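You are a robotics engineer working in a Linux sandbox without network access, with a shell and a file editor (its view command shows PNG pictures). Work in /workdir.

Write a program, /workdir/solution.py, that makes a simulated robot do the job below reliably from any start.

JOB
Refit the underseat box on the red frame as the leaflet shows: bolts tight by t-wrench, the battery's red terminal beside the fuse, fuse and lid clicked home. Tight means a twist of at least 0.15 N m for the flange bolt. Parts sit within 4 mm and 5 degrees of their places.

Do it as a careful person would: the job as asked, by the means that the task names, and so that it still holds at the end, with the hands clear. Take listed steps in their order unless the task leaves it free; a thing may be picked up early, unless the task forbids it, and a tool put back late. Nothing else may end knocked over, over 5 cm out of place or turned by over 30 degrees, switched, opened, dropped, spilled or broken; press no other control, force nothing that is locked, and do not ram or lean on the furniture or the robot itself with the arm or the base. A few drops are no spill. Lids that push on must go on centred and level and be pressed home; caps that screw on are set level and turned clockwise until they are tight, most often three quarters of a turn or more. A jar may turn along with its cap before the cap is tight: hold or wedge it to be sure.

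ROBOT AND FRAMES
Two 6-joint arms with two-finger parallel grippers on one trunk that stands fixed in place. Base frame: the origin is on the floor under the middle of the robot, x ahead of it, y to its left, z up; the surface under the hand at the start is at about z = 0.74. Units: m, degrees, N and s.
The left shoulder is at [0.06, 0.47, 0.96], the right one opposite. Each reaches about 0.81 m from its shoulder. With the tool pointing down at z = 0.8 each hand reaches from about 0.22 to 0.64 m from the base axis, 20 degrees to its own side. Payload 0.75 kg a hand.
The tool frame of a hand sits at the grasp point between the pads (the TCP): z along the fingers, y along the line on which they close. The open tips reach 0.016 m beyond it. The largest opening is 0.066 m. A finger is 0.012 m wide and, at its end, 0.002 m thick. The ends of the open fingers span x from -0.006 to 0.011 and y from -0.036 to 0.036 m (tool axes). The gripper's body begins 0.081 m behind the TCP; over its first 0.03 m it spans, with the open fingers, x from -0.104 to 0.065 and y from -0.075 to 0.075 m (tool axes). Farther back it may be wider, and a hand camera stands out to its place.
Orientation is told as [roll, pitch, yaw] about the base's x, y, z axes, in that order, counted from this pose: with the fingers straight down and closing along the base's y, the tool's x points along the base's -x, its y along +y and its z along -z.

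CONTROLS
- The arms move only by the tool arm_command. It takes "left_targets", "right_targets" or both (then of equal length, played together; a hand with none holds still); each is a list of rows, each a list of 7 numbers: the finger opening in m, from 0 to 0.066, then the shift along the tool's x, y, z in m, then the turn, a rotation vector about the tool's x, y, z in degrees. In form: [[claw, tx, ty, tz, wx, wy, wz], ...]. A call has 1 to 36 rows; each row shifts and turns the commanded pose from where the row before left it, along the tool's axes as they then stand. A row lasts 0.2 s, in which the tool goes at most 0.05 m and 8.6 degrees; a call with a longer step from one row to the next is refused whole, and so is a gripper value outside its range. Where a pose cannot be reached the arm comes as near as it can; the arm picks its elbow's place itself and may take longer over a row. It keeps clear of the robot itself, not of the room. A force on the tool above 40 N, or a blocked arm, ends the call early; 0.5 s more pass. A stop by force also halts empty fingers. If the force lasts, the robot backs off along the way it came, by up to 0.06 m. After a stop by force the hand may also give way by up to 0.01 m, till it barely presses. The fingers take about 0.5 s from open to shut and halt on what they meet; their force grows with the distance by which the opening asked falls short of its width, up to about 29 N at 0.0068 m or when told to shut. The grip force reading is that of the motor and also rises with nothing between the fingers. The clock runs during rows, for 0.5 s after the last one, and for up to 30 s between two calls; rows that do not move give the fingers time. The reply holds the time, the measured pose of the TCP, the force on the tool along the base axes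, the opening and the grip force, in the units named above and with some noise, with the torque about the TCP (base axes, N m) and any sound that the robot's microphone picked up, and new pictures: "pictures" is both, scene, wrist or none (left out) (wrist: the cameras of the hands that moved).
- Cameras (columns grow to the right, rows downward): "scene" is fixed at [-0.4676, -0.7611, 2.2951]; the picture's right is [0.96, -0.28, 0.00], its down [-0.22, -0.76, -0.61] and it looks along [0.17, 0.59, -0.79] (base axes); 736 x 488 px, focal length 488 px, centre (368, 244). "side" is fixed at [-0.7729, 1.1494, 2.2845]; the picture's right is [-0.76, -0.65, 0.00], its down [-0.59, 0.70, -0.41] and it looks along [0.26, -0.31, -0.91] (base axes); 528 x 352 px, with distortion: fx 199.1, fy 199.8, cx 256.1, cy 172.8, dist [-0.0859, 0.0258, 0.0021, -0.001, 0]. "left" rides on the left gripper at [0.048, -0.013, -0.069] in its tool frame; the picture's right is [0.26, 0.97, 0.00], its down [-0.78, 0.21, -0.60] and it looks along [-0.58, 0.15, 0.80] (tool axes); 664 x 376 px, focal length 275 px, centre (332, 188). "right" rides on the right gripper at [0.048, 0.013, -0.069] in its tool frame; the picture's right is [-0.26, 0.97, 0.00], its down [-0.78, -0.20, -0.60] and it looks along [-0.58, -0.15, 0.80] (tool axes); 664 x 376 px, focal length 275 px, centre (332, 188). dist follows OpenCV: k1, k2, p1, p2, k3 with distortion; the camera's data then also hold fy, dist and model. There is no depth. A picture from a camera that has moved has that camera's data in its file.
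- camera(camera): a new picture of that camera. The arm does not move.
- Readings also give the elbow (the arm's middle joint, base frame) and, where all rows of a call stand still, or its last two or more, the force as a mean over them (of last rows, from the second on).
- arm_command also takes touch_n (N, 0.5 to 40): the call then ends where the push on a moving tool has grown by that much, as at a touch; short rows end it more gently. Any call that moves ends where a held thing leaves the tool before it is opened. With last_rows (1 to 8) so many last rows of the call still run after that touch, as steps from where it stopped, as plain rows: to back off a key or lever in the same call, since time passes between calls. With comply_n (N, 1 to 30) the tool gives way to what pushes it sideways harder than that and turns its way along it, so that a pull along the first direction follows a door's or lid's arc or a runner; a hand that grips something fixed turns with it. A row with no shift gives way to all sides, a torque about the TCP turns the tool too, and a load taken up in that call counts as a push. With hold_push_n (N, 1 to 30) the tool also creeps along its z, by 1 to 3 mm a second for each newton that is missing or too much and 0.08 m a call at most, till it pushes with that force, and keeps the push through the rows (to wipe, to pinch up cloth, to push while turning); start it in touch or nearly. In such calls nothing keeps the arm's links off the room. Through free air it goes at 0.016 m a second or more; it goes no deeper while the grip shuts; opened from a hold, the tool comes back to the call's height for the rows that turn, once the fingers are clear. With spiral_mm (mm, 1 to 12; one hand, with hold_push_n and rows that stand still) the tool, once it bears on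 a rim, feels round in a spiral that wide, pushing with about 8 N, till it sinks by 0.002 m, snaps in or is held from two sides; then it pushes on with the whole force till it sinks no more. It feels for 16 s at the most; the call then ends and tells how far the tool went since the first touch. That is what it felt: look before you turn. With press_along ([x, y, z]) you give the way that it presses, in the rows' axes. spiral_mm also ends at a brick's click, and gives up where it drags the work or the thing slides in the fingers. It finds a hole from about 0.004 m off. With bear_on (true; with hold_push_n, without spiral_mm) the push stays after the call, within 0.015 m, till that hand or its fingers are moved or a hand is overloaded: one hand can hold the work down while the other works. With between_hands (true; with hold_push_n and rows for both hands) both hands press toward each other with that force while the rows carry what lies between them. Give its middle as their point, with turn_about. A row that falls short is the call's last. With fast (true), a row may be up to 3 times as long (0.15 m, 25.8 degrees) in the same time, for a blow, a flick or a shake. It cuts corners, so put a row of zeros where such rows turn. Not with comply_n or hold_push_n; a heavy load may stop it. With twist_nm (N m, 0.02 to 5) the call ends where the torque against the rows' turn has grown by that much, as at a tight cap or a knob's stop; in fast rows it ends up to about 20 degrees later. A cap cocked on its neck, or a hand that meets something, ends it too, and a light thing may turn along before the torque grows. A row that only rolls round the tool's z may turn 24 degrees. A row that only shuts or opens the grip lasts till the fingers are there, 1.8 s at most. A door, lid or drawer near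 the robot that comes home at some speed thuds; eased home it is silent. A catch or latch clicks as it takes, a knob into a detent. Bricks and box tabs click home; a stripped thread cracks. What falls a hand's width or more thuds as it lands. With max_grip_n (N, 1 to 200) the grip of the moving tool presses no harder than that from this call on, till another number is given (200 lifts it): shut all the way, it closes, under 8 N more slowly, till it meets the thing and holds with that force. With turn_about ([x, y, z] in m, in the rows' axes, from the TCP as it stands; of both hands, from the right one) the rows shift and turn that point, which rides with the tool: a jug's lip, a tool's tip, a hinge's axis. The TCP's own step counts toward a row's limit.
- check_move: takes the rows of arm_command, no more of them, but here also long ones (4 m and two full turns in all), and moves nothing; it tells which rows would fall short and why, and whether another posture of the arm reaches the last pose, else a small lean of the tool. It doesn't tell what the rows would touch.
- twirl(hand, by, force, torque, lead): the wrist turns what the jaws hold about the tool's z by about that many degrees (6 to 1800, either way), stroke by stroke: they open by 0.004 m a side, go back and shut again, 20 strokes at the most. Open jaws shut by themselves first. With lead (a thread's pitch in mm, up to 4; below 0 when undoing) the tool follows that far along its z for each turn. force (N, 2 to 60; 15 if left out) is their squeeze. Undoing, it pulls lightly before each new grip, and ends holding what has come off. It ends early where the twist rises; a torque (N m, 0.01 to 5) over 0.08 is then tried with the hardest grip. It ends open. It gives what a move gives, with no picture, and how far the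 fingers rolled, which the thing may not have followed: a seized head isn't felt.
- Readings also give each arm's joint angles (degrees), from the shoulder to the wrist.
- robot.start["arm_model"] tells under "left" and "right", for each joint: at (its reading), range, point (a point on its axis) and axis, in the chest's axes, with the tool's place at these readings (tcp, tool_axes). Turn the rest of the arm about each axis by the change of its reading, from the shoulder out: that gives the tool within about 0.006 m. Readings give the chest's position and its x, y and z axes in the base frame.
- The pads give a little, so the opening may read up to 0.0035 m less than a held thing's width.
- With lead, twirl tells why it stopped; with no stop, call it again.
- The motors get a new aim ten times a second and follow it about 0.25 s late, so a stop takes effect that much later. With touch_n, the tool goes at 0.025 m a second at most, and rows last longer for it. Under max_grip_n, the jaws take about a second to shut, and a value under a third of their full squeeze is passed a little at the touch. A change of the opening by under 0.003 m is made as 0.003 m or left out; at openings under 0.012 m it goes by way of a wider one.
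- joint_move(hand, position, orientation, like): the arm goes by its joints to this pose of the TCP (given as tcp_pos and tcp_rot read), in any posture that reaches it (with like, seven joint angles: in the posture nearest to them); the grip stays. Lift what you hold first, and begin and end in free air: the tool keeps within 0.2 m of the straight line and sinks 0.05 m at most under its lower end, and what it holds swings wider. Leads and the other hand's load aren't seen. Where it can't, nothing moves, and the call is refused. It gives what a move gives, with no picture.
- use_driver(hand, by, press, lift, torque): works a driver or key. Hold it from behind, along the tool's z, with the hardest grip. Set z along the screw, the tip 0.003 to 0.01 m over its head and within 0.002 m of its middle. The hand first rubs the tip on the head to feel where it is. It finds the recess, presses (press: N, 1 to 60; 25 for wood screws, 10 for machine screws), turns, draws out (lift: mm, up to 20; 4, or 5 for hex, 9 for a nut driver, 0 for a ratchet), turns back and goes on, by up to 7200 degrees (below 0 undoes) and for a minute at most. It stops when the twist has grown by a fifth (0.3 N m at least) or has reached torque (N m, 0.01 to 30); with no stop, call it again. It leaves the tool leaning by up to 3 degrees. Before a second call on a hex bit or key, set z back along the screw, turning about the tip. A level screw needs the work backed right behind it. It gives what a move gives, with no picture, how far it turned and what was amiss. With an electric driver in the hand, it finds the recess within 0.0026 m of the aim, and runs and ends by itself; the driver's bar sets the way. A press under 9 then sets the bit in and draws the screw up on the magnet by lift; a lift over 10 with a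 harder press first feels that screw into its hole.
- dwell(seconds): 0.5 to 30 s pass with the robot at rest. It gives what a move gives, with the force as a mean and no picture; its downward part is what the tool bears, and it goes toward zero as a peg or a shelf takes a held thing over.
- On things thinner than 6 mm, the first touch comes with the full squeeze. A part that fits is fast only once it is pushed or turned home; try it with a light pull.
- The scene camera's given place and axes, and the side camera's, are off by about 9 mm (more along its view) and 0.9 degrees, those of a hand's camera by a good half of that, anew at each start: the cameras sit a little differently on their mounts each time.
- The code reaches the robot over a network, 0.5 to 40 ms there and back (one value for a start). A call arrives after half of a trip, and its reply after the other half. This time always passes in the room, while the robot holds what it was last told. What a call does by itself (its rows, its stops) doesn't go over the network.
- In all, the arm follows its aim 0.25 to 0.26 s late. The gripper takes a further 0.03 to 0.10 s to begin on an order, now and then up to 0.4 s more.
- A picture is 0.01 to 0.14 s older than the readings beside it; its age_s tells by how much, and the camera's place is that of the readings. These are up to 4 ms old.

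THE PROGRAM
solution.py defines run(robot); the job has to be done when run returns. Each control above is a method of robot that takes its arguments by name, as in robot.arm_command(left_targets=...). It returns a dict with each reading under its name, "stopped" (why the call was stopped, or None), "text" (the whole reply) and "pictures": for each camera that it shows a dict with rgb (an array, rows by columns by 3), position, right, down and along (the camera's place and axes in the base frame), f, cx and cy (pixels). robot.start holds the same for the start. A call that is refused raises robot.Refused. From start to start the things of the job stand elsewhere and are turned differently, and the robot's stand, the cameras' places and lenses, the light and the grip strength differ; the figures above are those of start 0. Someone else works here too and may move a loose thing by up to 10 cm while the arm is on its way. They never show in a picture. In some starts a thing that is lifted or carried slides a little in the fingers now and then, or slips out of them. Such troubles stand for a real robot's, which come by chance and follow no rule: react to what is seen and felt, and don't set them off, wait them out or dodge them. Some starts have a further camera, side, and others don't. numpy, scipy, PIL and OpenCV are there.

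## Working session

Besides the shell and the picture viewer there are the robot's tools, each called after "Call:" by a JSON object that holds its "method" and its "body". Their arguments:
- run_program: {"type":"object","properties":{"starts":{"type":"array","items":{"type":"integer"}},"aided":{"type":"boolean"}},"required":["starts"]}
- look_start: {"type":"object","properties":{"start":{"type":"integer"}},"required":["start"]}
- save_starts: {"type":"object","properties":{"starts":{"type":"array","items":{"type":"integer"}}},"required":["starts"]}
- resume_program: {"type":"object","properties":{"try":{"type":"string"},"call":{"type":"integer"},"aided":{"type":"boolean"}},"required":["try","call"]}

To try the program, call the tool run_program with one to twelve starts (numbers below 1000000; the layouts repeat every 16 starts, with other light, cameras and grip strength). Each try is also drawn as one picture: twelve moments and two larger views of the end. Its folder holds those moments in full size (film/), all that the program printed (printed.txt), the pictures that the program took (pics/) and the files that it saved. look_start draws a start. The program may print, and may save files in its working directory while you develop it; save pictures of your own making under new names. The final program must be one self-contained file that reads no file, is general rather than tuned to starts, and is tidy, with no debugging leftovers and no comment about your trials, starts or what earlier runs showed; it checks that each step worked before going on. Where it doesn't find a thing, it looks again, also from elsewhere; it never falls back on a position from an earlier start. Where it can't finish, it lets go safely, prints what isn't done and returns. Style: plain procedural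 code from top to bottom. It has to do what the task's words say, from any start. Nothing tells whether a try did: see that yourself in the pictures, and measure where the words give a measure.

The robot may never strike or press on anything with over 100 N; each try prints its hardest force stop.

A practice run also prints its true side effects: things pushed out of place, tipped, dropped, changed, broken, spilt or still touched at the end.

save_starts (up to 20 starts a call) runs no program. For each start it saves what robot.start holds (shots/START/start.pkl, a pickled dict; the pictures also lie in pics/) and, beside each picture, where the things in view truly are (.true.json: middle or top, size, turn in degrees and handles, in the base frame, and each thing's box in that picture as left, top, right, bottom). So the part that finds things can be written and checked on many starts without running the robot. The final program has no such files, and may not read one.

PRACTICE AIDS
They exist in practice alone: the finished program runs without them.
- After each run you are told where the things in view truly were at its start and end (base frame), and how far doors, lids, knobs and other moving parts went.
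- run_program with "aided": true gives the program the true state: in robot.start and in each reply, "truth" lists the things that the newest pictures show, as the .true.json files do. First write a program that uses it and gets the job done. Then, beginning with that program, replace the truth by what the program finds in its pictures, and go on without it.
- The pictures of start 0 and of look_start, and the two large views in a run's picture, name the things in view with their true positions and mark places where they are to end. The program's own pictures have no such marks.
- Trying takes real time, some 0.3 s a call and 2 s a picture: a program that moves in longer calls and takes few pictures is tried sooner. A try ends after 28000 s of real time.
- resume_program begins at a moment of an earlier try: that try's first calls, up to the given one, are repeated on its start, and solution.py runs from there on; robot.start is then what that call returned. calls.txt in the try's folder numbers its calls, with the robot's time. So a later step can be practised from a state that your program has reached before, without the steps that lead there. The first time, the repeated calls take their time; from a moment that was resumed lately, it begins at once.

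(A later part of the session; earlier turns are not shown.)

```bash
cd /workdir; cat src/p3*.py src/p4*.py
```

```text
# ------------------------------------------------------------ keeping clear

def block(T, xs, ys, zs):
    """The six faces of a block that spans these ranges (mm) in the frame T."""
    normals = np.r_[T[:3, :3].T, -T[:3, :3].T]
    reach = np.array([xs[1], ys[1], zs[1], -xs[0], -ys[0], -zs[0]]) * MM
    return np.c_[normals, reach + normals @ T[:3, 3]]


def lattice(xs, ys, zs, spacing=20):
    """Points that fill a block with these ranges (mm)."""
    rows = [np.linspace(a, b, int(np.ceil((b - a) / spacing)) + 1) for a, b in (xs, ys, zs)]
    return np.array(list(product(*rows))) * MM


def finger_outline(depths):
    """Points round one finger at these depths behind its tip (mm); y counts from its pad."""
    points = []
    for d in depths:
        back = np.interp(d, [0, 16, 66, 76, 97], [-2, -7, -29, -29, -22])
        front = np.interp(d, [0, 16, 46, 64, 97], [7.5, 11, 18, 28, 22])
        thick = np.interp(d, [0, 16, 56, 97], [2, 8.5, 25, 26])
        points += product((back, (back + front) / 2, front), (0, thick), [16 - d])
    return np.array(points) * MM


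FINGER = finger_outline([0, 4, 8, 13, 19, 26, 35, 45, 56, 66, 80, 95])
GRIPPER = np.r_[lattice((-32, 25), (-75, 75), (-100, -81)), lattice((-104, -80), (-25, 25), (-130, -98)),
                lattice((-70, -50), (-25, 25), (-135, -108)), lattice((43, 65), (-25, 25), (-88, -68))]


def links(h, q):
    """Balls that cover the arm from the shoulder to the back of the gripper."""
    _, points, T = chain(h, actual(h, q))
    stations = points[1], points[2], points[3], at(T, -0.115 * Z)
    return at(ARM[h]['base'], np.concatenate([np.linspace(a, b, n + 1)[1:]
                                              for a, b, n in zip(stations, stations[1:], (6, 10, 3))]))


def hand_points(gap):
    finger = FINGER + Y * gap / 2
    return np.r_[finger, finger * [1, -1, 1], GRIPPER]


def distances(points, skip=()):
    """How far each point is from the nearest thing."""
    result = np.full(len(points), 1.0) if 'table' in skip else points[:, 2] - NOW['table']
    faces = [b for name, blocks in WORLD.items() if name not in skip for b in blocks]
    if faces:
        faces = np.transpose(faces, (1, 0, 2))
        heights = faces[..., :3] @ points.T - faces[..., 3:]
        result = np.minimum(result, heights.max(0).min(0))
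    return result


def clearance(h, q, gap=None, skip=(), tips=0.0):
    """The room that arm, hand and load have at q; the fingertips may come closer by `tips`."""
    T, balls = tool_at(h, q), links(h, q)
    local = np.r_[hand_points(ARM[h]['gap'] if gap is None else gap),
                  ARM[h]['held'][:0 if 'load' in skip else None]]
    points = np.r_[at(T, local), balls]
    allowance = np.r_[tips * np.clip((local[:, 2] + 0.05) / 0.04, 0, 1), np.full(len(balls), -0.037)]
    own = np.r_[points[:len(local)], balls[15:16] * [1, 1, 0]] - SHOULDER[h]
    own[:, 2] = np.maximum(own[:, 2], 0)
    room = min(np.min(distances(points, skip) + allowance), np.linalg.norm(own, axis=1).min() - 0.11)
    if 'other arm' not in skip:
        g = OTHER[h]
        others = np.r_[links(g, ARM[g]['q'])[6:], at(goal(g), hand_points(ARM[g]['gap'])[::5])]
        if np.linalg.norm(others - T[:3, 3], axis=1).min() < 0.4:
            gaps = np.linalg.norm(points[::3, None] - others, axis=2) + np.minimum(allowance[::3, None], 0)
            room = min(room, gaps[:, :13].min() - 0.045, gaps[:, 13:].min() - 0.02)
    return room


def least_room(h, qs, gap=None, skip=(), tips=0.0):
    return -1 if qs is None else min(clearance(h, q, gap, skip, tips) for q in qs)


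def parked(h):
    return np.array([-5 * SIDE[h], -35, 115, 0, 85, 0.0])


def route(h, q1, gap=None, margin=0.015):
    """A way for the joints to q1 that keeps clear of everything, or None."""
    q0 = ARM[h]['q']
    gap = max(ARM[h]['gap'], gap or 0)
    nodes = [q0, q1, parked(h)]
    for q in (q0, q1):
        T = tool_at(h, q)
        for rise, back in product((0, 0.04, 0.1, 0.18), (0, 0.05, 0.12)):
            nodes.append(solve(h, up(rise) @ T @ up(-back), q) if rise or back else None)
        nodes += [np.r_[q[0], parked(h)[1:3], q[3:]], np.r_[q[0], parked(h)[1:5], q[5]]]
    nodes += list((q0 + q1) / 2 + RANDOM.normal(0, 1, (30, 6)) * [15, 15, 15, 25, 25, 25] - [0, 15, 0, 0, 0, 0])
    nodes = np.array([q for q in nodes if q is not None and np.all((q > LOWEST) & (q < HIGHEST))])
    cost = np.linalg.norm((nodes[:, None] - nodes) * [1, 1, 1, 0.4, 0.4, 0.2], axis=2) + 10
    rooms, checked = {}, {}
    while True:
        length, before = dijkstra(sparse.csr_matrix(cost), indices=1, return_predecessors=True)
        if np.isinf(length[0]):
            return None
        i, way = 0, []
        while i != 1:
            j = before[i]
            for k in {i, j} - set(rooms):
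                rooms[k] = clearance(h, nodes[k], gap)
            if j > 1 and rooms[j] < margin:
                cost[j], cost[:, j] = 0, 0
                break
            if (i, j) not in checked:
                need = min(margin, rooms[i] - MM, rooms[j] - MM)
                checked[i, j] = all(clearance(h, q, gap) > need for q in arc(h, nodes[i], nodes[j], 0.02, 7))
            if not checked[i, j]:
                cost[i, j] = cost[j, i] = 0
                break
            way += arc(h, nodes[i], nodes[j]) + [nodes[j]] * int(j != 1)
            i = j
        else:
            return way


def travel(h, q, gap=None):
    way = route(h, q, gap)
    if way is None:
        raise Failed('there is no free way for the %s arm' % h)
    if not follow(h, way, gap):
        raise Failed('the %s arm was stopped on its way' % h)
    learn(h)


def park(h):
    if np.abs(ARM[h]['q'] - parked(h)).max() > 2:
        travel(h, parked(h))


# ------------------------------------------------------------------ seeing

FOCAL, WIDTH, HEIGHT = 275.4, 664, 376
LENS = np.array([[FOCAL, 0, 331.5], [0, FOCAL, 187.5], [0, 0, 1]])


def project(camera, points):
    p = (np.asarray(points) - camera[:3, 3]) @ camera[:3, :3] @ LENS.T
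    return p[..., :2] / np.maximum(p[..., 2:], 0.005)


def rays(camera, pixels):
    return unit(np.c_[pixels, np.ones(len(pixels))] @ np.linalg.inv(LENS).T @ camera[:3, :3].T)


def on_plane(camera, pixels, z):
    d = rays(camera, pixels)
    return camera[:3, 3] + d * ((z - camera[2, 3]) / np.minimum(d[:, 2:], -0.05))


def free_pixels(h, gap, grow=1.5):
    """The part of a hand's picture that its own fingers leave free."""
    mask = np.ones((HEIGHT, WIDTH), np.uint8)
    for side, depths in product((1, -1), ([0, 16, 46], [46, 56, 66, 75])):
        finger = (finger_outline(depths) + Y * gap / 2) * [1, side, 1]
        grown = (finger[:, None] + lattice(*[(-grow, grow)] * 3)).reshape(-1, 3)
        pixels = np.clip(project(ARM[h]['mount'], grown), -3000, 3000).astype(np.int32)
        cv2.fillConvexPoly(mask, cv2.convexHull(pixels), 0)
    mask[:3] = mask[-3:] = mask[:, :3] = mask[:, -3:] = 0
    return mask


def place_view(view):
    h = view['hand']
    view['tool'] = tool_at(h, view['q'])
    view['camera'] = view['tool'] @ ARM[h]['mount']
    view['free'] = free_pixels(h, view['gap'])
    return view


def snap(h):
    picture = call('camera', camera=h)['pictures'][h]
    return place_view(dict(hand=h, rgb=picture['rgb'], q=joints(h), gap=opening(h)))


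def hidden(eye, points, solids):
    """Which points lie behind one of these convex solids."""
    result = np.zeros(len(points), bool)
    way = unit(eye - points)
    far = np.linalg.norm(eye - points, axis=1)
    for faces in solids:
        rate = way @ faces[:, :3].T
        depth = faces[:, 3] - 0.15 * MM - points @ faces[:, :3].T
        t = depth / np.where(np.abs(rate) < 1e-9, 1e-9, rate)
        enter = np.where(rate < 0, t, 0).max(1)
        leave = np.minimum(np.where(rate >= 0, t, 9).min(1), far)
        result |= np.maximum(enter, 0) < leave
    return result


def look_pose(h, target, distance, tilt, azimuth, spin=0, row=130):
    """The tool's pose that shows a target between the open fingers, the camera leaning by `tilt`."""
    mount = ARM[h]['mount']
    sight = rays(mount, [[332 + 8 * SIDE[h], row]])[0]
    R = pointing(azimuth, tilt, spin) @ rot(unit(np.cross(sight, Z)), slant(sight))
    return pose(R, target - R @ (mount[:3, 3] + sight * distance))


def look(h, target, distance=0.15, count=1, tilts=(0, 15, 30, 45), skip=()):
    """Pictures of a place from as many different sides as asked for and as can be reached."""
    target = np.asarray(target, float)
    radial = bearing(target - SHOULDER[h])
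    solids = [b for name, blocks in WORLD.items() if name not in skip for b in blocks]
    options = []
    for far, tilt, turn, spin in product((1, 1.25, 1.6, 2.1), tilts, range(-180, 180, 30), (0, -50, 50, 180)):
        T = look_pose(h, target, distance * far, tilt, radial + turn, spin - turn * (spin == 180) + 0)
        q = solve(h, T, parked(h), 8)
        if q is not None and abs(q[3]) < 120:
            options.append((far, q, at(T, ARM[h]['mount'][:3, 3])))
    views, eyes = [], []
    while len(views) < count and options:
        def cost(option):
            far, q, eye = option
            alike = sum(max(0, 0.55 - np.linalg.norm(unit(eye - target) - unit(e - target))) for e in eyes)
            return far + 4 * alike + 0.002 * np.abs(q - ARM[h]['q']).sum() + 0.004 * slant(eye - target)
        options.sort(key=cost)
        while options:
            _, q, eye = options.pop(0)
            if clearance(h, q, 0.066) > 0.015 and not hidden(eye, target[None], solids)[0]:
                way = route(h, q, 0.066)
                if way is not None and follow(h, way, 0.066):
                    learn(h)
                    views.append(snap(h))
                    eyes.append(eye)
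                    break
    return views


# Things are known by their edges. A shape is made of prisms and of flat markings, all in mm.

def ring(radius, corners=20, x=0, y=0):
    a = np.arange(corners) * 2 * np.pi / corners
    return np.c_[x + radius * np.cos(a), y + radius * np.sin(a)]


def rectangle(xs, ys):
    return np.array([(xs[0], ys[0]), (xs[1], ys[0]), (xs[1], ys[1]), (xs[0], ys[1])], float)


def prism(outline, z0, z1, smooth=False):
    """The edges and faces of an upright prism whose outline runs anticlockwise."""
    a = np.c_[outline, np.zeros(len(outline))]
    b = np.roll(a, -1, 0)
    normals = unit(np.cross(b - a, Z))
    edges = []
    for i, n in enumerate(normals):
        edges += [(a[i] + Z * z1, b[i] + Z * z1, n, Z, True), (a[i] + Z * z0, b[i] + Z * z0, n, -Z, True),
                  (a[i] + Z * z0, a[i] + Z * z1, n, normals[i - 1], not smooth)]
    faces = np.r_[np.c_[normals, np.sum(normals * a, 1) * MM], [[0, 0, 1, z1 * MM], [0, 0, -1, -z0 * MM]]]
    return edges, [faces]


def rod(a, b, radius):
    """A round bar from a to b."""
    way = np.subtract(b, a)
    R = rz(bearing(way)) @ ry(slant(way))
    edges, (faces,) = prism(ring(radius, 24), 0, np.linalg.norm(way), True)
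    normals = faces[:, :3] @ R.T
    return ([(R @ p + a, R @ q + a, R @ n1, R @ n2, crease) for p, q, n1, n2, crease in edges],
            [np.c_[normals, faces[:, 3] + normals @ a * MM]])


def marking(outline, z, closed=True):
    a = np.c_[outline, np.full(len(outline), z)]
    return [(p, q, Z, Z, True) for p, q in zip(a, np.roll(a, -1, 0) if closed else a[1:])], []


def shape(spacing, *parts):
    """Sample the edges of some parts about every `spacing` mm."""
    rows = []
    for a, b, n1, n2, crease in (edge for edges, _ in parts for edge in edges):
        length = np.linalg.norm(b - a)
        n = max(1, round(length / spacing))
        rows += [((a + (b - a) * (i + 0.5) / n) * MM, unit(b - a), n1, n2, crease, length / n) for i in range(n)]
    names = 'points', 'along', 'face1', 'face2', 'crease', 'length'
    return dict(zip(names, map(np.array, zip(*rows))), solids=[s for _, solids in parts for s in solids])


def log_image(view):
    return cv2.GaussianBlur(np.log(view['rgb'].astype(np.float32) + 25), (0, 0), 0.6)


def gradients(view, blur):
    """The structure tensor of a picture, spread over `blur` pixels."""
    if ('tensor', 0) not in view:
        gx, gy = (cv2.Scharr(log_image(view), -1, *order) / 32 for order in ((1, 0), (0, 1)))
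        view['tensor', 0] = np.dstack([(gx * gx).mean(2), (gx * gy).mean(2), (gy * gy).mean(2)])
    if ('tensor', blur) not in view:
        size = np.sqrt(view['tensor', 0][..., :1] + view['tensor', 0][..., 2:]) + 0.02
        view['tensor', blur] = cv2.GaussianBlur(view['tensor', 0] * (0.05 / size) ** 1.5, (0, 0), blur)
    return view['tensor', blur]


def seen_edges(view, model, T, solids=()):
    """The edge samples that a view shows of a shape at T: points, normals in the picture, weights."""
    camera = view['camera']
    eye = at(inv(T), camera[:3, 3])
    front1, front2 = (np.sum((eye - model['points']) * model[f], 1) > 0 for f in ('face1', 'face2'))
    k = np.flatnonzero(np.where(model['crease'], front1 | front2, front1 ^ front2))
    k = k[~hidden(eye, model['points'][k], model['solids'])]
    points = at(T, model['points'][k])
    pixels = project(camera, points)
    along = project(camera, points + model['along'][k] @ T[:3, :3].T * 0.1 * MM) - pixels + 1e-9
    u, v = np.clip(pixels, 0, [WIDTH - 1, HEIGHT - 1]).astype(int).T
    shown = (view['free'][v, u] > 0) & ~hidden(camera[:3, 3], points, solids)
    weight = model['length'][k] * np.minimum(np.linalg.norm(along, axis=1) * 10, 2.5)
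    return points[shown], unit(along[shown] @ [[0, 1], [-1, 0]]), weight[shown]


def edge_scores(views, model, T, changes, blur=0, solids=()):
    """How well the pictures' edges bear out a shape at T after each of some changes (mm, degrees)."""
    turns = Rotation.from_rotvec(np.radians(changes[:, 3:])).as_matrix()
    total, weights = np.zeros(len(changes)), 1e-9
    for view in views:
        points, n, weight = seen_edges(view, model, T, solids)
        if len(points):
            moved = (points - T[:3, 3]) @ turns.transpose(0, 2, 1) + T[:3, 3] + changes[:, None, :3] * MM
            pixels = project(view['camera'], moved).astype(np.float32)
            J = cv2.remap(gradients(view, blur), pixels, None, cv2.INTER_LINEAR)
            across = J[..., 0] * n[:, 0] ** 2 + 2 * J[..., 1] * n[:, 0] * n[:, 1] + J[..., 2] * n[:, 1] ** 2
            a, b = (np.sqrt(np.maximum(x, 0)) for x in (across, J[..., 0] + J[..., 2] - across))
            total += (a / (a + 0.05) - b / (b + 0.05)) @ weight
            weights += weight.sum()
    return total / weights, weights


def refine(views, model, T, spread, blurs=(2, 2, 1, 1, 0, 0, 0, 0), solids=(), pull=0.002):
    """The pose near T that fits the pictures best, and its score; `spread` is its doubt (mm, degrees)."""
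    spread = np.array(spread, float)
    root, moved = np.diag(spread), np.zeros(6)
    for blur in blurs:
        changes = RANDOM.normal(0, 1, (300, 6)) @ root
        changes[0] = 0
        scores = edge_scores(views, model, T, changes, blur, solids)[0]
        scores -= pull * np.sum(((moved + changes) / np.maximum(spread, 1e-9)) ** 2, 1)
        best = changes[np.argsort(-scores)[:20]]
        step = best[:10].mean(0)
        moved += step
        T = pose(rot(step[3:], 1) @ T[:3, :3], T[:3, 3] + step[:3] * MM)
        root = np.linalg.qr(np.r_[(best - step) / np.sqrt(14), 0.3 * root], mode='r')
    return T, edge_scores(views, model, T, np.zeros((1, 6)), 0, solids)[0][0]
```

```bash
cd /workdir; cat src/p5*.py src/p6*.py
```

```text
# -------------------------------------------------- the things, in millimetres

def mirrored(half):
    """The outline of a thing whose half at positive y is given from its low x to its high x."""
    return np.array([(x, -y) for x, y in half] + list(half)[::-1], float)


def both(part):
    return [part(1), part(-1)]


HOLES = np.array([(-181.7, -50), (-181.7, 50), (181.7, -85), (181.7, 85)])
PLATES = ((-199, -165), (-79, 79)), ((165, 199), (-114, 114))
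PLATE_TOP, BOX_RISE, COLLAR_TOP = 118.8, 14, 110
FRAME = shape(8, *[prism(rectangle(*plate), 112, PLATE_TOP) for plate in PLATES],
              *both(lambda s: rod((-175, 78 * s, 100), (-10, 110 * s, 100), 9)),
              *both(lambda s: rod((-10, 110 * s, 100), (128, 123 * s, 100), 9)),
              *both(lambda s: rod((186, 119 * s, 10), (186, 119 * s, 100), 9)),
              *both(lambda s: rod((-188, 78 * s, 10), (-188, 78 * s, 100), 9)),
              *[marking(ring(3, 12, *hole), PLATE_TOP) for hole in HOLES])

RIM = mirrored([(-163.5, 52), (-159.4, 69.5), (-136, 78.4), (0.6, 101.6), (143, 115.6), (158, 109), (164.5, 93)])
SOCKET = np.array([-70.8, -51.9, 73.6])
BOX = shape(5, marking(RIM, 109.4), marking(rectangle((-58, -53.5), (-86, 86)), 99.5),
            marking(rectangle((-161.5, -152.6), (-45, 45)), 99.5),
            marking([(-166, 65), (-196.5, 65), (-196.5, -65), (-166, -65)], 109.4, False),
            marking([(166, 100), (196.5, 100), (196.5, -100), (166, -100)], 109.4, False),
            marking(rectangle((-11.2, 11.2), (-14.3, 14.3)) + SOCKET[:2], SOCKET[2]),
            marking(rectangle((-8.6, 8.6), (-11.6, 11.6)) + SOCKET[:2], SOCKET[2]),
            *[marking(ring(r, 16, *hole), COLLAR_TOP) for hole in HOLES for r in (3.7, 8.9)])
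BATTERY = shape(4, prism(rectangle((-19, 19), (-56, 56)), 0, 85),
                marking(rectangle((-17, 7), (-55, -32.5)), 86.7), marking(rectangle((-17, 7), (32.5, 55)), 86.7))
LID_EDGE = mirrored([(-53.2, 52), (-48.5, 65), (-33.3, 71.8), (53, 86.2)])
LID = shape(4, marking(LID_EDGE, 3), marking(rectangle((-42.7, 4), (-35.5, 35.5)), 3.3),
            marking([(-30.5, -35.5), (-30.5, 35.5)], 3.3, False), prism(rectangle((16, 26), (-25.5, 25.5)), 3, 15))
FUSE = shape(1.5, prism(rectangle((-7, 7), (-10, 10)), 0, 22), prism(rectangle((-7.8, 7.8), (-10.6, 10.6)), 22, 34))
BOLT = shape(1.5, prism(ring(5.77, 6), 1.3, 9), prism(ring(7, 24), 0, 1.3, True), prism(ring(2.5, 16), -10, 0, True))
BOLT_END = shape(1.5, prism(ring(7, 24), 0, 1.3, True), prism(ring(2.5, 16), -10, 0, True))
WRENCH = shape(4, prism(ring(8.2, 24), 0, 29, True), prism(ring(4.5, 24), 29, 155, True),
               rod((-90, 0, 159.5), (90, 0, 159.5), 4.5))


def frame_blocks(T):
    tubes = [block(T @ pose(rz(turn * s), [0, 0.111 * s, 0]), xs, (-10, 10), (90, 110))
             for s in (1, -1) for turn, xs in ((11, (-200, 0)), (4.5, (0, 195)))]
    legs = [block(T @ shift(np.array([x, y * s, 0]) * MM), (-9, 9), (-9, 9), (0, 110))
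            for s in (1, -1) for x, y in ((186, 119), (-188, 78))]
    plates = [block(T, *plate, (90, PLATE_TOP)) for plate in PLATES]
    return tubes + legs + plates + [block(T, (-205, 205), (-135, 135), (0, 10))]


def box_blocks(T):
    walls = []
    for a, b in zip(RIM, np.roll(RIM, -1, 0)):
        wall = T @ pose(rz(bearing(b - a)) @ rot(X, 4.5), np.r_[a, 109.4] * MM)
        walls.append(block(wall, (0, np.linalg.norm(b - a)), (0, 4), (-109.7, 0)))
    return walls + [block(T, (-197, -163), (-65, 65), (104, 110)), block(T, (164, 197), (-100, 100), (104, 110)),
                    block(T, (-58, -53.5), (-88, 88), (0, 99.5)), block(T, (-162, -152.6), (-45, 45), (90, 99.5)),
                    block(T, (-82, -58), (-66.2, -37.6), (0, SOCKET[2])), block(T, (-155, 155), (-70, 70), (0, 4.4))]


def battery_blocks(T):
    return [block(T, (-19.5, 19.5), (-56.5, 56.5), (0, 85))] + both(
        lambda s: block(T @ shift(Y * 0.044 * s), (-11, 1), (-6, 6), (0, 94)))


def lid_blocks(T):
    return [block(T, (-53, 53), (-86, 86), (0, 3)), block(T, (16, 26), (-26, 26), (0, 19))]


def fuse_blocks(T):
    return [block(T, (-7.8, 7.8), (-10.6, 10.6), (0, 34))]


def bolt_blocks(T):
    return [block(T, (-7, 7), (-7, 7), (0, 9)), block(T, (-2.5, 2.5), (-2.5, 2.5), (-10, 0))]


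# ------------------------------------------------ ways to hold and to move them

def tool_on(R, point, pad=PAD):
    """The pose of a tool that is turned by R and has its pads at a point."""
    return pose(R, point - R @ pad)


def facing(direction, closing):
    """The turn of a tool that points along a direction and closes along another."""
    z = unit(direction)
    y = unit(closing - z * (z @ closing))
    return np.c_[np.cross(y, z), y, z]


def grips(point, closing, leans, width, gap, dislike=0.0, direction=-Z, seats=True):
    """Grips on a point of a thing (mm), leaning about the line on which the fingers close. The fingers
    read `width` on it and open by `gap` to take it; `seats` tells if it can be fitted in such a grip."""
    return [dict(tool=tool_on(facing(rot(closing, -lean) @ direction, s * closing), np.array(point) * MM),
                 width=width * MM, gap=gap * MM, dislike=dislike + 0.4 * (min(abs(lean), 60) / 45) ** 2, seats=seats)
            for lean in leans for s in (1, -1)]


def wall_grips(x, side):
    outward = rz(5.6 * side) @ rot(X, -4.5 * side) @ Y * side
    downward = rz(5.6 * side) @ rot(X, -4.5 * side) @ -Z
    rim = np.array([x, side * (99.6 + 0.098 * x), 109.4])
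    return grips(rim + 24 * downward, outward, (-30, -20, -10, 0, 10, 20, 30), 3.5, 30, abs(x - 10) / 40, downward)


BOLT_RESTS = [ry(106) @ rz(30), ry(100), ry(65), ry(65) @ rz(30), ry(180)]
LEANS = list(product([0], (0, -8, 8, -15, 15)))
SKEWS = list(product((0, -15, 15, -30, 30), (0, -12, 12)))
KIND = dict(
    box=dict(model=BOX, blocks=box_blocks, mass=0.5, centre=(0, 0, 50), rests=[np.eye(3)], rise=0.04,
             doubt=[1, 1, 1, 4, 1, 1], skews=[(0, 0)],
             grips=[g for x in (-5, 20, 45) for side in (1, -1) for g in wall_grips(x, side)]),
    battery=dict(model=BATTERY, blocks=battery_blocks, mass=0.45, centre=(0, 0, 42), rests=[np.eye(3)], rise=0.04,
                 doubt=[2, 1, 2, 2, 3, 2], skews=LEANS,
                 grips=grips((0, 0, 70), X, (-42, -35, -25, -12, 0, 12, 25, 35, 42), 38.5, 60)),
    lid=dict(model=LID, blocks=lid_blocks, mass=0.05, centre=(5, 0, 3), rests=[np.eye(3)], rise=0.04,
             doubt=[2, 1, 2, 2, 3, 2], skews=LEANS,
             grips=grips((21, 0, 11), X, (-42, -35, -25, -12, 0, 12, 25, 35, 42), 9, 26)),
    fuse=dict(model=FUSE, blocks=fuse_blocks, mass=0.01, centre=(0, 0, 17), rests=[ry(87), np.eye(3)], rise=0.035,
              doubt=[1, 0.5, 1, 1, 4, 3], skews=SKEWS,
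              grips=grips((0, 0, 28), Y, (-30, -20, -10, 0, 10, 20, 30), 20.5, 34)
              + grips((0, 0, 27), Y, (-43, 43), 20.5, 34, seats=False)
              + grips((0, 0, 24), Y, (-115, -90, -65, 65, 90, 115), 20.5, 34, seats=False)
              + grips((0, 0, 24), X, (-115, -90, -65, -43, 43, 65, 90, 115), 15, 28, 0.3, seats=False)
              + grips((0, 0, 17), Z, (-25, 0, 25), 33.5, 48, 1.5, X, False)
              + grips((0, 0, 17), Z, (-25, 0, 25), 33.5, 48, 1.5, -X, False)),
    bolt=dict(model=BOLT, blocks=bolt_blocks, mass=0.01, centre=(0, 0, 3), rests=[ry(106)], rise=0.035,
              doubt=[0.7, 0.4, 0.7, 2, 4, 3], skews=SKEWS, held=BOLT_END,
              grips=grips((0, 0, 3.5), Y, (22, 35, 48, 55, 60, 63), 12.6, 24)[1::2]
              + grips((0, 0, 3.5), Y, (35, 50, 63, 80, 93, 106, 120, 137, 150), 12.6, 24, seats=False)
              + grips((0, 0, 3.5), Y, (65, 80, 93, 106, 120, 137, 150), 12.6, 19, 1, seats=False)
              + grips((0, 0, -7), Y, (80, 106, 128, 148), 4.3, 12, 1.5, seats=False)
              + grips((0, 0, -0.5), Z, (-20, 0, 20), 18.5, 28, 2, X, False)))


def kind(name):
    return KIND[name.split()[0]]


def outline(name):
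    points = kind(name)['model']['points']
    return points[::len(points) // 150 + 1]


def resting(model, R, place):
    """The pose of a shape that is turned by R and lies on the surface at `place`."""
    points = model['points'] @ R.T
    return pose(R, place - [*(points[:, :2].min(0) + points[:, :2].max(0)) / 2, min(points[:, 2].min(), 0)])


def effort(h, name, poses, grip, gap):
    """How awkward it is to lead a thing through some poses in a grip; infinite where it can't be done."""
    tools = [P @ grip['tool'] for P in poses]
    q = solve(h, tools[0], parked(h)) if abs(tools[0][2, 1]) < 0.3 and tools[0][2, 2] < -0.4 else None
    rest = None if q is None else trace(h, q, tools[1:])
    if rest is None:
        return np.inf
    room = least_room(h, [q] + rest, gap, (name, 'other arm', 'load'), 0.002)
    qs = np.array([q] + rest)
    stretch, straight_wrist = max(0, 40 - qs[:, 2].min()) / 15, max(0, 25 - np.abs(qs[:, 4]).min()) / 8
    crowded = max(0, 0.006 - room) / 0.002
    return grip['dislike'] + stretch ** 2 + straight_wrist ** 2 + crowded ** 2 if room > 0.0005 else np.inf


def lifts(P, height):
    return [up(z) @ P for z in np.linspace(0.003, height, int(height / 0.04) + 2)]


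def rest_places(name, near):
    """Poses in which a thing can be put down on the way: on the table and clear of the rest."""
    spots = NOW['spots'][distances(NOW['spots'], (name, 'table')) > 0.025]
    reach = np.array([np.linalg.norm(spots - SHOULDER[h], axis=1) for h in HANDS])
    room = np.minimum(distances(spots + 0.05 * Z, (name, 'table')), 0.09)
    wishes = [reach.max(0), np.linalg.norm(spots - near, axis=1), *np.abs(reach - 0.55)]
    places = []
    for R, yaw in product(kind(name)['rests'], range(0, 360, 20)):
        P = resting(kind(name)['model'], rz(yaw) @ R, np.zeros(3))
        points = at(P, outline(name))
        chosen = []
        for wish in wishes:
            order = np.argsort(wish - 3 * room + 0.2 * wishes[0])[:150]
            spot = next((s for s in spots[order] if distances(points + s, (name, 'table')).min() > 0.008), None)
            if spot is not None and all(np.linalg.norm(spot - other) > 0.05 for other in chosen):
                chosen.append(spot)
        places += [shift(spot) @ P for spot in chosen]
    return places


def efforts(h, name, grip, endings, places):
    """The effort of fitting a thing by each of the endings in a grip, and of having it at each place."""
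    return np.array([effort(h, name, way, grip, grip['width'] + 0.005) if grip['seats'] else np.inf for way in endings]
                    + [effort(h, name, lifts(P, kind(name)['rise']), grip, grip['gap']) for P in places])


def plan(name, P, endings, chance=0.0):
    """How to take a thing at P so that it gets to its place with the least effort, directly or by way of
    places where it is taken anew. Gives the hand, the grip, the tool's pose, those places and what is
    left to do from each. With no endings the thing only has to be put aside."""
    keys = [(h, grip) for h in HANDS for grip in kind(name)['grips']]
    places, n = rest_places(name, P[:3, 3]), len(endings)
    table = np.array([efforts(h, name, grip, endings, places) for h, grip in keys])
    left = np.r_[np.zeros(n), np.full(len(places), np.inf if n else 0)]
    for _ in range(3 if n else 0):
        left[n:] = (table[:, n:] + (table + left).min(1, keepdims=True)).min(0) + 3
    if name.startswith('bolt'):
        P = pose(rz(bearing(P[:3, 2])) @ ry(slant(P[:3, 2])), P[:3, 3])
    spins = range(0, 360, 20) if name.startswith('bolt') and P[2, 2] < -0.9 else [0]
    options = []
    for (k, (h, grip)), spin, (yaw, lean) in product(enumerate(keys), spins, kind(name)['skews']):
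        skew = abs(yaw) / 8 + abs(lean) / 5
        bound = (table[k] + left)[n if skew else 0:].min(initial=np.inf) + skew + RANDOM.uniform(0, chance)
        S = P @ pose(rz(spin))
        T = S @ grip['tool']
        S = about(at(T, PAD), rz(yaw) @ rot(np.cross(Z, T[:3, 1]), lean)) @ S
        options.append((bound, h, dict(grip, seats=grip['seats'] and not skew), S))
    best = (np.inf,)
    for bound, h, grip, S in sorted(options, key=lambda option: option[0]):
        if bound + grip['dislike'] < best[0]:
            total = bound + effort(h, name, lifts(S, kind(name)['rise']), grip, grip['gap'])
            best = min(best, (total, h, grip, S @ grip['tool']), key=lambda b: b[0])
    if np.isinf(best[0]):
        raise Failed('no hand can bring the %s to its place' % name)
    return (*best[1:], places, left)
```

```bash
cd /workdir; cat src/p7*.py src/p8*.py
```

```text
# ------------------------------------------------- survey and calibration

def survey(h):
    """Pictures of one half of the bench from high up, in postures that differ as much as they can."""
    chosen = [ARM[h]['q']]
    for y, x in product((0.55, 0.4, 0.25, 0.1, -0.05), (0.28, 0.4, 0.52, 0.64)):
        tries = (solve(h, look_pose(h, np.array([x, y * SIDE[h], NOW['table']]), *how), parked(h), 10)
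                 for how in RANDOM.uniform((0.26, 0, -180, -180), (0.5, 42, 180, 180), (400, 4)))
        options = [q for q in tries if q is not None and -80 < q[0] * SIDE[h] < 25 and abs(q[3]) < 110
                   and abs(q[5]) < 130 and 0.02 < clearance(h, q, 0.066) < 0.07]
        options.sort(key=lambda q: np.linalg.norm((q - chosen) * [1, 2, 1.5, 1, 1, 0.5], axis=1).min())
        chosen += options[-1:]
    views, left = [], chosen[1:]
    while left:
        travel(h, left.pop(np.argmin(np.abs(left - ARM[h]['q']).max(1))), 0.066)
        views.append(snap(h))
    park(h)
    return views


def plan_view(view, image, corner, size, z, pixel):
    """An image of a view as seen from above on the level z: rows run along x, columns along y.
    Gives it, the part of it that the view covers, and the map from it to the picture."""
    camera = view['camera']
    to_picture = LENS @ camera[:3, :3].T @ np.c_[Y * pixel, X * pixel, np.r_[corner, z] - camera[:3, 3]]
    flat, free = (cv2.warpPerspective(layer, to_picture, size[::-1], flags=cv2.INTER_LINEAR | cv2.WARP_INVERSE_MAP)
                  for layer in (image, view['free']))
    rows, columns = np.ogrid[:size[0], :size[1]]
    depth = to_picture[2, 0] * columns + to_picture[2, 1] * rows + to_picture[2, 2]
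    return flat, (free > 0) & (depth > 0.02) & (depth < 0.65), to_picture


def features(view):
    """Marks that can be recognised from another side: their rays in the camera's frame, and their looks."""
    corner = on_plane(view['camera'], [[332, 130]], NOW['table'])[0, :2] - 0.4
    grey = cv2.cvtColor(view['rgb'], cv2.COLOR_RGB2GRAY)
    flat, covered, to_picture = plan_view(view, grey, corner, (800, 800), NOW['table'], MM)
    sift = cv2.SIFT_create(2500, contrastThreshold=0.008, edgeThreshold=8, enable_precise_upscale=True)
    found = sift.detect(cv2.GaussianBlur(flat, (0, 0), 0.6), cv2.erode(np.uint8(covered), np.ones((11, 11))))
    keys = [cv2.KeyPoint(*place, size, 0, 0, octave) for place, size, octave
            in sorted({(k.pt, k.size, k.octave) for k in found}) if 2 < size < 18]
    if len(keys) < 2:
        return np.zeros((0, 3)), np.zeros((0, 128), np.float32)
    keys, looks = sift.compute(flat, keys)
    sights = unit(np.array([(*k.pt, 1) for k in keys]) @ (np.linalg.inv(LENS) @ to_picture).T)
    return sights, np.sqrt(looks / (looks.sum(1, keepdims=True) + 1e-9))


def matches(views):
    """The marks that two views share: for each, the two views' numbers and the two rays."""
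    marks = [features(view) for view in views]
    ground = []
    for view, (sights, _) in zip(views, marks):
        d = sights @ view['camera'][:3, :3].T
        ground.append(view['camera'][:3, 3] + d * (NOW['table'] + 0.02 - view['camera'][2, 3]) / d[:, 2:])
    rows = []
    for i, j in combinations(range(len(views)), 2):
        if min(len(ground[i]), len(ground[j])) > 10 and apart(views[i]['camera'], views[j]['camera']) > 0.03:
            alike = (marks[i][1] @ marks[j][1].T) * (cdist(ground[i], ground[j]) < 0.12)
            a, b = np.arange(len(alike)), alike.argmax(1)
            second, first = np.partition(alike, -2, axis=1)[:, -2:].T
            a = a[(alike.argmax(0)[b] == a) & (first > 0.9) & (1 - first < 0.55 * (1 - second))]
            rows += [(i, j, marks[i][0][k], marks[j][0][b[k]], len(a)) for k in a if len(a) > 7]
    return [np.array(column) for column in zip(*rows)]


def meetings(cameras, i, j, sights_i, sights_j):
    """Where the two rays of each match meet, by how many pixels they miss, and the pixels per m of height."""
    a, b = (np.einsum('nij,nj->ni', cameras[k, :3, :3], s) for k, s in ((i, sights_i), (j, sights_j)))
    base, normal = cameras[j, :3, 3] - cameras[i, :3, 3], np.cross(a, b)
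    square = np.sum(normal ** 2, 1) + 1e-6
    far_a, far_b = (np.sum(np.cross(base, d) * normal, 1) / square for d in (b, a))
    points = cameras[i, :3, 3] + (a * far_a[:, None] + base + b * far_b[:, None]) / 2
    spread = np.hypot(*(np.linalg.norm(np.cross(base, d), axis=1) for d in (a, b)))
    return points, FOCAL * np.sum(base * normal, 1) / spread, FOCAL * np.sqrt(square) / 0.5


def calibrate(views):
    """Find how each arm leans, how far its joints are off and how its camera sits, so that all views agree
    with each other and with a level bench. Gives the marks' places."""
    i, j, sights_i, sights_j, shared = matches(views)
    doubt = np.tile([1.5, 1.5, 1, 0.3, 0.3, 0.02] + [1, 1, 1, 2.5, 2.5, 2] + [4, 4, 9, 0.3, 0.3, 0.3], 2)

    def observe(x):
        for h, part in zip(HANDS, x.reshape(2, 3, 6)):
            base = about(SHOULDER[h], rot(part[0, 3:], 1))
            bias = (fk(h, AHEAD) - base @ fk(h, AHEAD + part[1]))[:3, 3] + part[0, :3] * MM
            ARM[h].update(base=base, bias=bias, offsets=part[1], mount=MOUNT[h] @ twist(part[2]))
        cameras = np.array([tool_at(v['hand'], v['q']) @ ARM[v['hand']]['mount'] for v in views])
        points, misses, sharpness = meetings(cameras, i, j, sights_i, sights_j)
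        return np.r_[misses, (points[:, 2] - NOW['table']) * sharpness], points

    x = np.zeros(36)
    for scale in (40, 25, 15, 10, 6, 4, 3, 2, 1.5, 1, 0.9, 0.8, 0.8, 0.8):
        slopes = np.transpose([observe(x + step)[0] for step in np.diag(doubt) * 0.01])
        errors, points = observe(x)
        slopes = (slopes - errors[:, None]) / 0.01
        on_bench = (np.abs(points[:, 2] - NOW['table']) < 0.004) * (scale < 1) * 0.5
        weights = np.r_[np.ones(len(i)), on_bench] / np.tile(1 + shared / 20, 2) / (1 + (errors / scale) ** 2) ** 2
        x -= doubt * np.linalg.solve((slopes.T * weights) @ slopes + np.eye(36), (slopes.T * weights) @ errors + x / doubt)
    errors, points = observe(x)
    for view in views:
        place_view(view)
    good = np.abs(errors[:len(i)]) < 1
    NOW['dbg'] = dict(x=x, n=len(i), good=good.mean(), med=np.median(np.abs(errors[:len(i)][good])), cov=np.linalg.inv((slopes.T * weights) @ slopes + np.eye(36)), doubt=doubt, per=np.bincount(np.r_[i[good], j[good]], minlength=len(views)))
    return points[good]


# ----------------------------------------------------------- finding things

def edge_map(views, corner, size, z, pixel):
    """The edges that the views agree on at the level z, each as a vector with twice the angle of its normal."""
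    total, count = np.zeros((*size, 2), np.float32), np.zeros((*size, 1), np.float32)
    for view in views:
        flat, covered, _ = plan_view(view, log_image(view), corner, size, z, pixel)
        gy, gx = (cv2.Scharr(flat, -1, *order) / 32 for order in ((1, 0), (0, 1)))
        xx, xy, yy = (cv2.transform(p, np.full((1, 3), 1 / 3)) for p in (gx * gx, gx * gy, gy * gy))
        covered = cv2.erode(np.uint8(covered), np.ones((3, 3)))[..., None]
        strength = np.sqrt(xx + yy) + 1e-6
        total += np.dstack([xx - yy, 2 * xy]) * covered / (strength * (strength + 0.04))[..., None]
        count += covered
    return total / (count + 1)


def candidates(views, model, R, centre, reach, count, floor=0):
    """Where a shape, turned by R and then about the vertical, may lie within `reach` of a place: the
    edges that it shows from above are matched with those of the views."""
    P = resting(model, R, np.zeros(3))
    above = dict(camera=pose(DOWN, 0.8 * Z), free=np.ones((HEIGHT, WIDTH)))
    points, normals, weights = seen_edges(above, model, P)
    near = np.abs(points[:, 2:] - points[:, 2]) < 0.0045
    chosen = near[np.argmax(near @ weights)]
    points, normals, weights = points[chosen], normals[chosen] * [-1, 1], weights[chosen]
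    radius = np.linalg.norm(points[:, :2], axis=1).max()
    pixel = np.clip(radius / 40, MM, 2 * MM)
    half = int(radius / pixel) + 3
    corner = np.asarray(centre[:2]) - reach - half * pixel
    size = tuple(int(n) for n in 2 * (reach * np.ones(2) / pixel + half) + 1)
    edges = edge_map(views, corner, size, NOW['table'] + floor + points[:, 2].mean(), pixel)
    best, best_yaw = -1, 0
    for yaw in np.arange(0, 360, np.degrees(2.5 * pixel / radius)):
        template = np.zeros((2 * half + 1, 2 * half + 1, 2), np.float32)
        double = np.radians(2 * (bearing(normals.T) + yaw))
        cells = np.round(points @ rz(yaw).T / pixel).astype(int) + half
        np.add.at(template, (cells[:, 0], cells[:, 1]), np.c_[np.cos(double), np.sin(double)] * weights[:, None])
        match = cv2.matchTemplate(edges, cv2.GaussianBlur(template, (0, 0), 0.8), cv2.TM_CCORR) / weights.sum()
        best, best_yaw = np.maximum(best, match), np.where(match > best, yaw, best_yaw)
    peaks = np.argwhere(best == cv2.dilate(best, np.ones((13, 13))))
    peaks = peaks[np.argsort(-best[tuple(peaks.T)])[:count]]
    NOW['dbg'] = edges, best, best[tuple(peaks.T)]
    return [pose(rz(best_yaw[i, j]), np.r_[corner + (np.array([i, j]) + half) * pixel, NOW['table'] + floor]) @ P
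            for i, j in peaks]


# ------------------------------------------------------ taking and putting

def put(name, P):
    """Note where a thing is."""
    PLACE[name] = P
    WORLD[name] = kind(name)['blocks'](P)


def lowest(h, T, gap, name, most=0.003):
    """The tool's pose T, raised just enough for the fingers to stay off what is around."""
    poses = [up(z) @ T for z in np.arange(0, most + 1e-6, 0.0005)]
    return max(poses, key=lambda U: min(distances(at(U, hand_points(gap)), (name,)).min(), 0.0005))


def pinch(h, T, gap):
    """Lower the tool to T with the fingers open by `gap`, shut them and give their opening."""
    line(h, up(0.008) @ T, gap, step=0.008)
    learn(h)
    settle(h, up(0.008) @ T, tolerance=0.0007, tries=4)
    line(h, T, step=0.003)
    settle(h, T, tolerance=0.001, tries=2)
    return grip(h, 0)


def carry(h, name, I):
    """Note that a hand holds a thing, whose pose in the tool frame is I."""
    K = kind(name)
    hold(h, at(I, outline(name)), K['mass'], at(I, np.array(K['centre']) * MM), I[:3, 3])
    ARM[h].update(thing=name, inside=I)
    WORLD.pop(name, None)


def check_hold(h, how):
    """Make sure that a hand still holds its thing, and see how it sits between the fingers."""
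    name = ARM[h]['thing']
    if abs(opening(h) - how['width']) > 0.0015 + 0.2 * how['width'] or opening(h) < 0.001:
        raise Failed('the %s is not in the hand' % name)
    if how['seats']:
        view = snap(h)
        view['camera'] = ARM[h]['mount']
        model = kind(name).get('held', kind(name)['model'])
        I, score = refine([view], model, ARM[h]['inside'], kind(name)['doubt'])
        print('   hold', name, desc(inv(ARM[h]['inside']) @ I), score)
        if score > 0.15:
            carry(h, name, I)


def take(h, name, how, T):
    """Pick a thing up from where it is known to be, with the tool at T."""
    K, P = kind(name), PLACE[name]
    q = solve(h, up(K['rise']) @ T, solve(h, T, parked(h)), 1.5)
    travel(h, q, next((gap for gap in (0.066, 0.045) if clearance(h, q, gap) > 0.006), how['gap']))
    seen, score = refine([snap(h)], K['model'], P, [1.2, 1.2, 0.3, 0.3, 0.3, K['doubt'][5]], pull=0.005)
    print('   pre', name, desc(seen @ inv(P) @ shift(P[:3, 3]) @ shift(-P[:3, 3])), (seen - P)[:3, 3] * 1000, score)
    if score < 0.12:
        raise Failed('the %s is not where it was' % name)
    T = seen @ inv(P) @ T
    put(name, seen)
    pinch(h, lowest(h, T, how['gap'], name), how['gap'])
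    carry(h, name, shift((inv(here(h)) @ T)[:3, 3] * [1, 0, 1]) @ inv(how['tool']))
    line(h, up(K['rise']) @ T, step=0.008)
    check_hold(h, how)


def let_go(h, gap, rise):
    """Open the fingers and raise the hand."""
    hold(h)
    ARM[h]['thing'] = None
    follow(h, [joints(h)], gap)
    line(h, up(rise) @ goal(h), step=0.008)


def put_down(h, how, P):
    name, rise = ARM[h]['thing'], kind(ARM[h]['thing'])['rise']
    T = lowest(h, P @ inv(ARM[h]['inside']), how['gap'], name)
    PLACE[name] = P
    travel(h, solve(h, up(rise) @ T, solve(h, T, parked(h)), 1.5))
    line(h, T, step=0.005)
    let_go(h, how['gap'], rise)
    put(name, P)


def fetch(name, endings):
    """Get a thing into a hand, in a grip in which it can be fitted; gives the hand, the grip and the ending."""
    for leg in range(5):
        locate(name)
        h, how, T, places, left = plan(name, PLACE[name], endings)
        park(OTHER[h])
        take(h, name, how, T)
        costs = efforts(h, name, dict(how, tool=inv(ARM[h]['inside'])), endings, places) + left
        if np.isinf(costs.min()):
            costs = efforts(h, name, how, endings, places) + left
        if costs.argmin() < len(endings):
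            return h, how, endings[costs.argmin()]
        put_down(h, how, places[costs.argmin() - len(endings)])
    raise Failed('the %s could not be brought into a good grip' % name)


def enter(h, P, mouth, entry, play, lever):
    """Lower the held thing toward P until it is `entry` inside an opening whose mouth is `mouth` above P.
    Where it lands on the rim, try again beside that place."""
    I = ARM[h]['inside']
    ahead = unit((P @ inv(I))[:3, 0] * [1, 1, 0])
    beside = np.cross(Z, ahead)
    for a, b in [(0, 0), (1, 0), (-1, 0), (0, 1), (0, -1), (1, 1), (-1, -1), (1, -1), (-1, 1), (2, 0), (-2, 0)]:
        T = shift((a * ahead + b * beside) * play) @ P @ inv(I)
        line(h, up(mouth + 0.004) @ T, step=0.008)
        learn(h)
        settle(h, up(mouth + 0.003) @ T, I[:3, 3], 0.3 * play + 0.0001, lever, 6)
        line(h, up(mouth - entry) @ T, step=0.003)
        print('   enter', a, b, desc(inv(P) @ here(h) @ I))
        if (here(h) @ I)[2, 3] < P[2, 3] + mouth - entry / 2:
            return shift((here(h) - T)[:3, 3] * [1, 1, 0]) @ T
    raise Failed('the %s does not go in' % ARM[h]['thing'])
```

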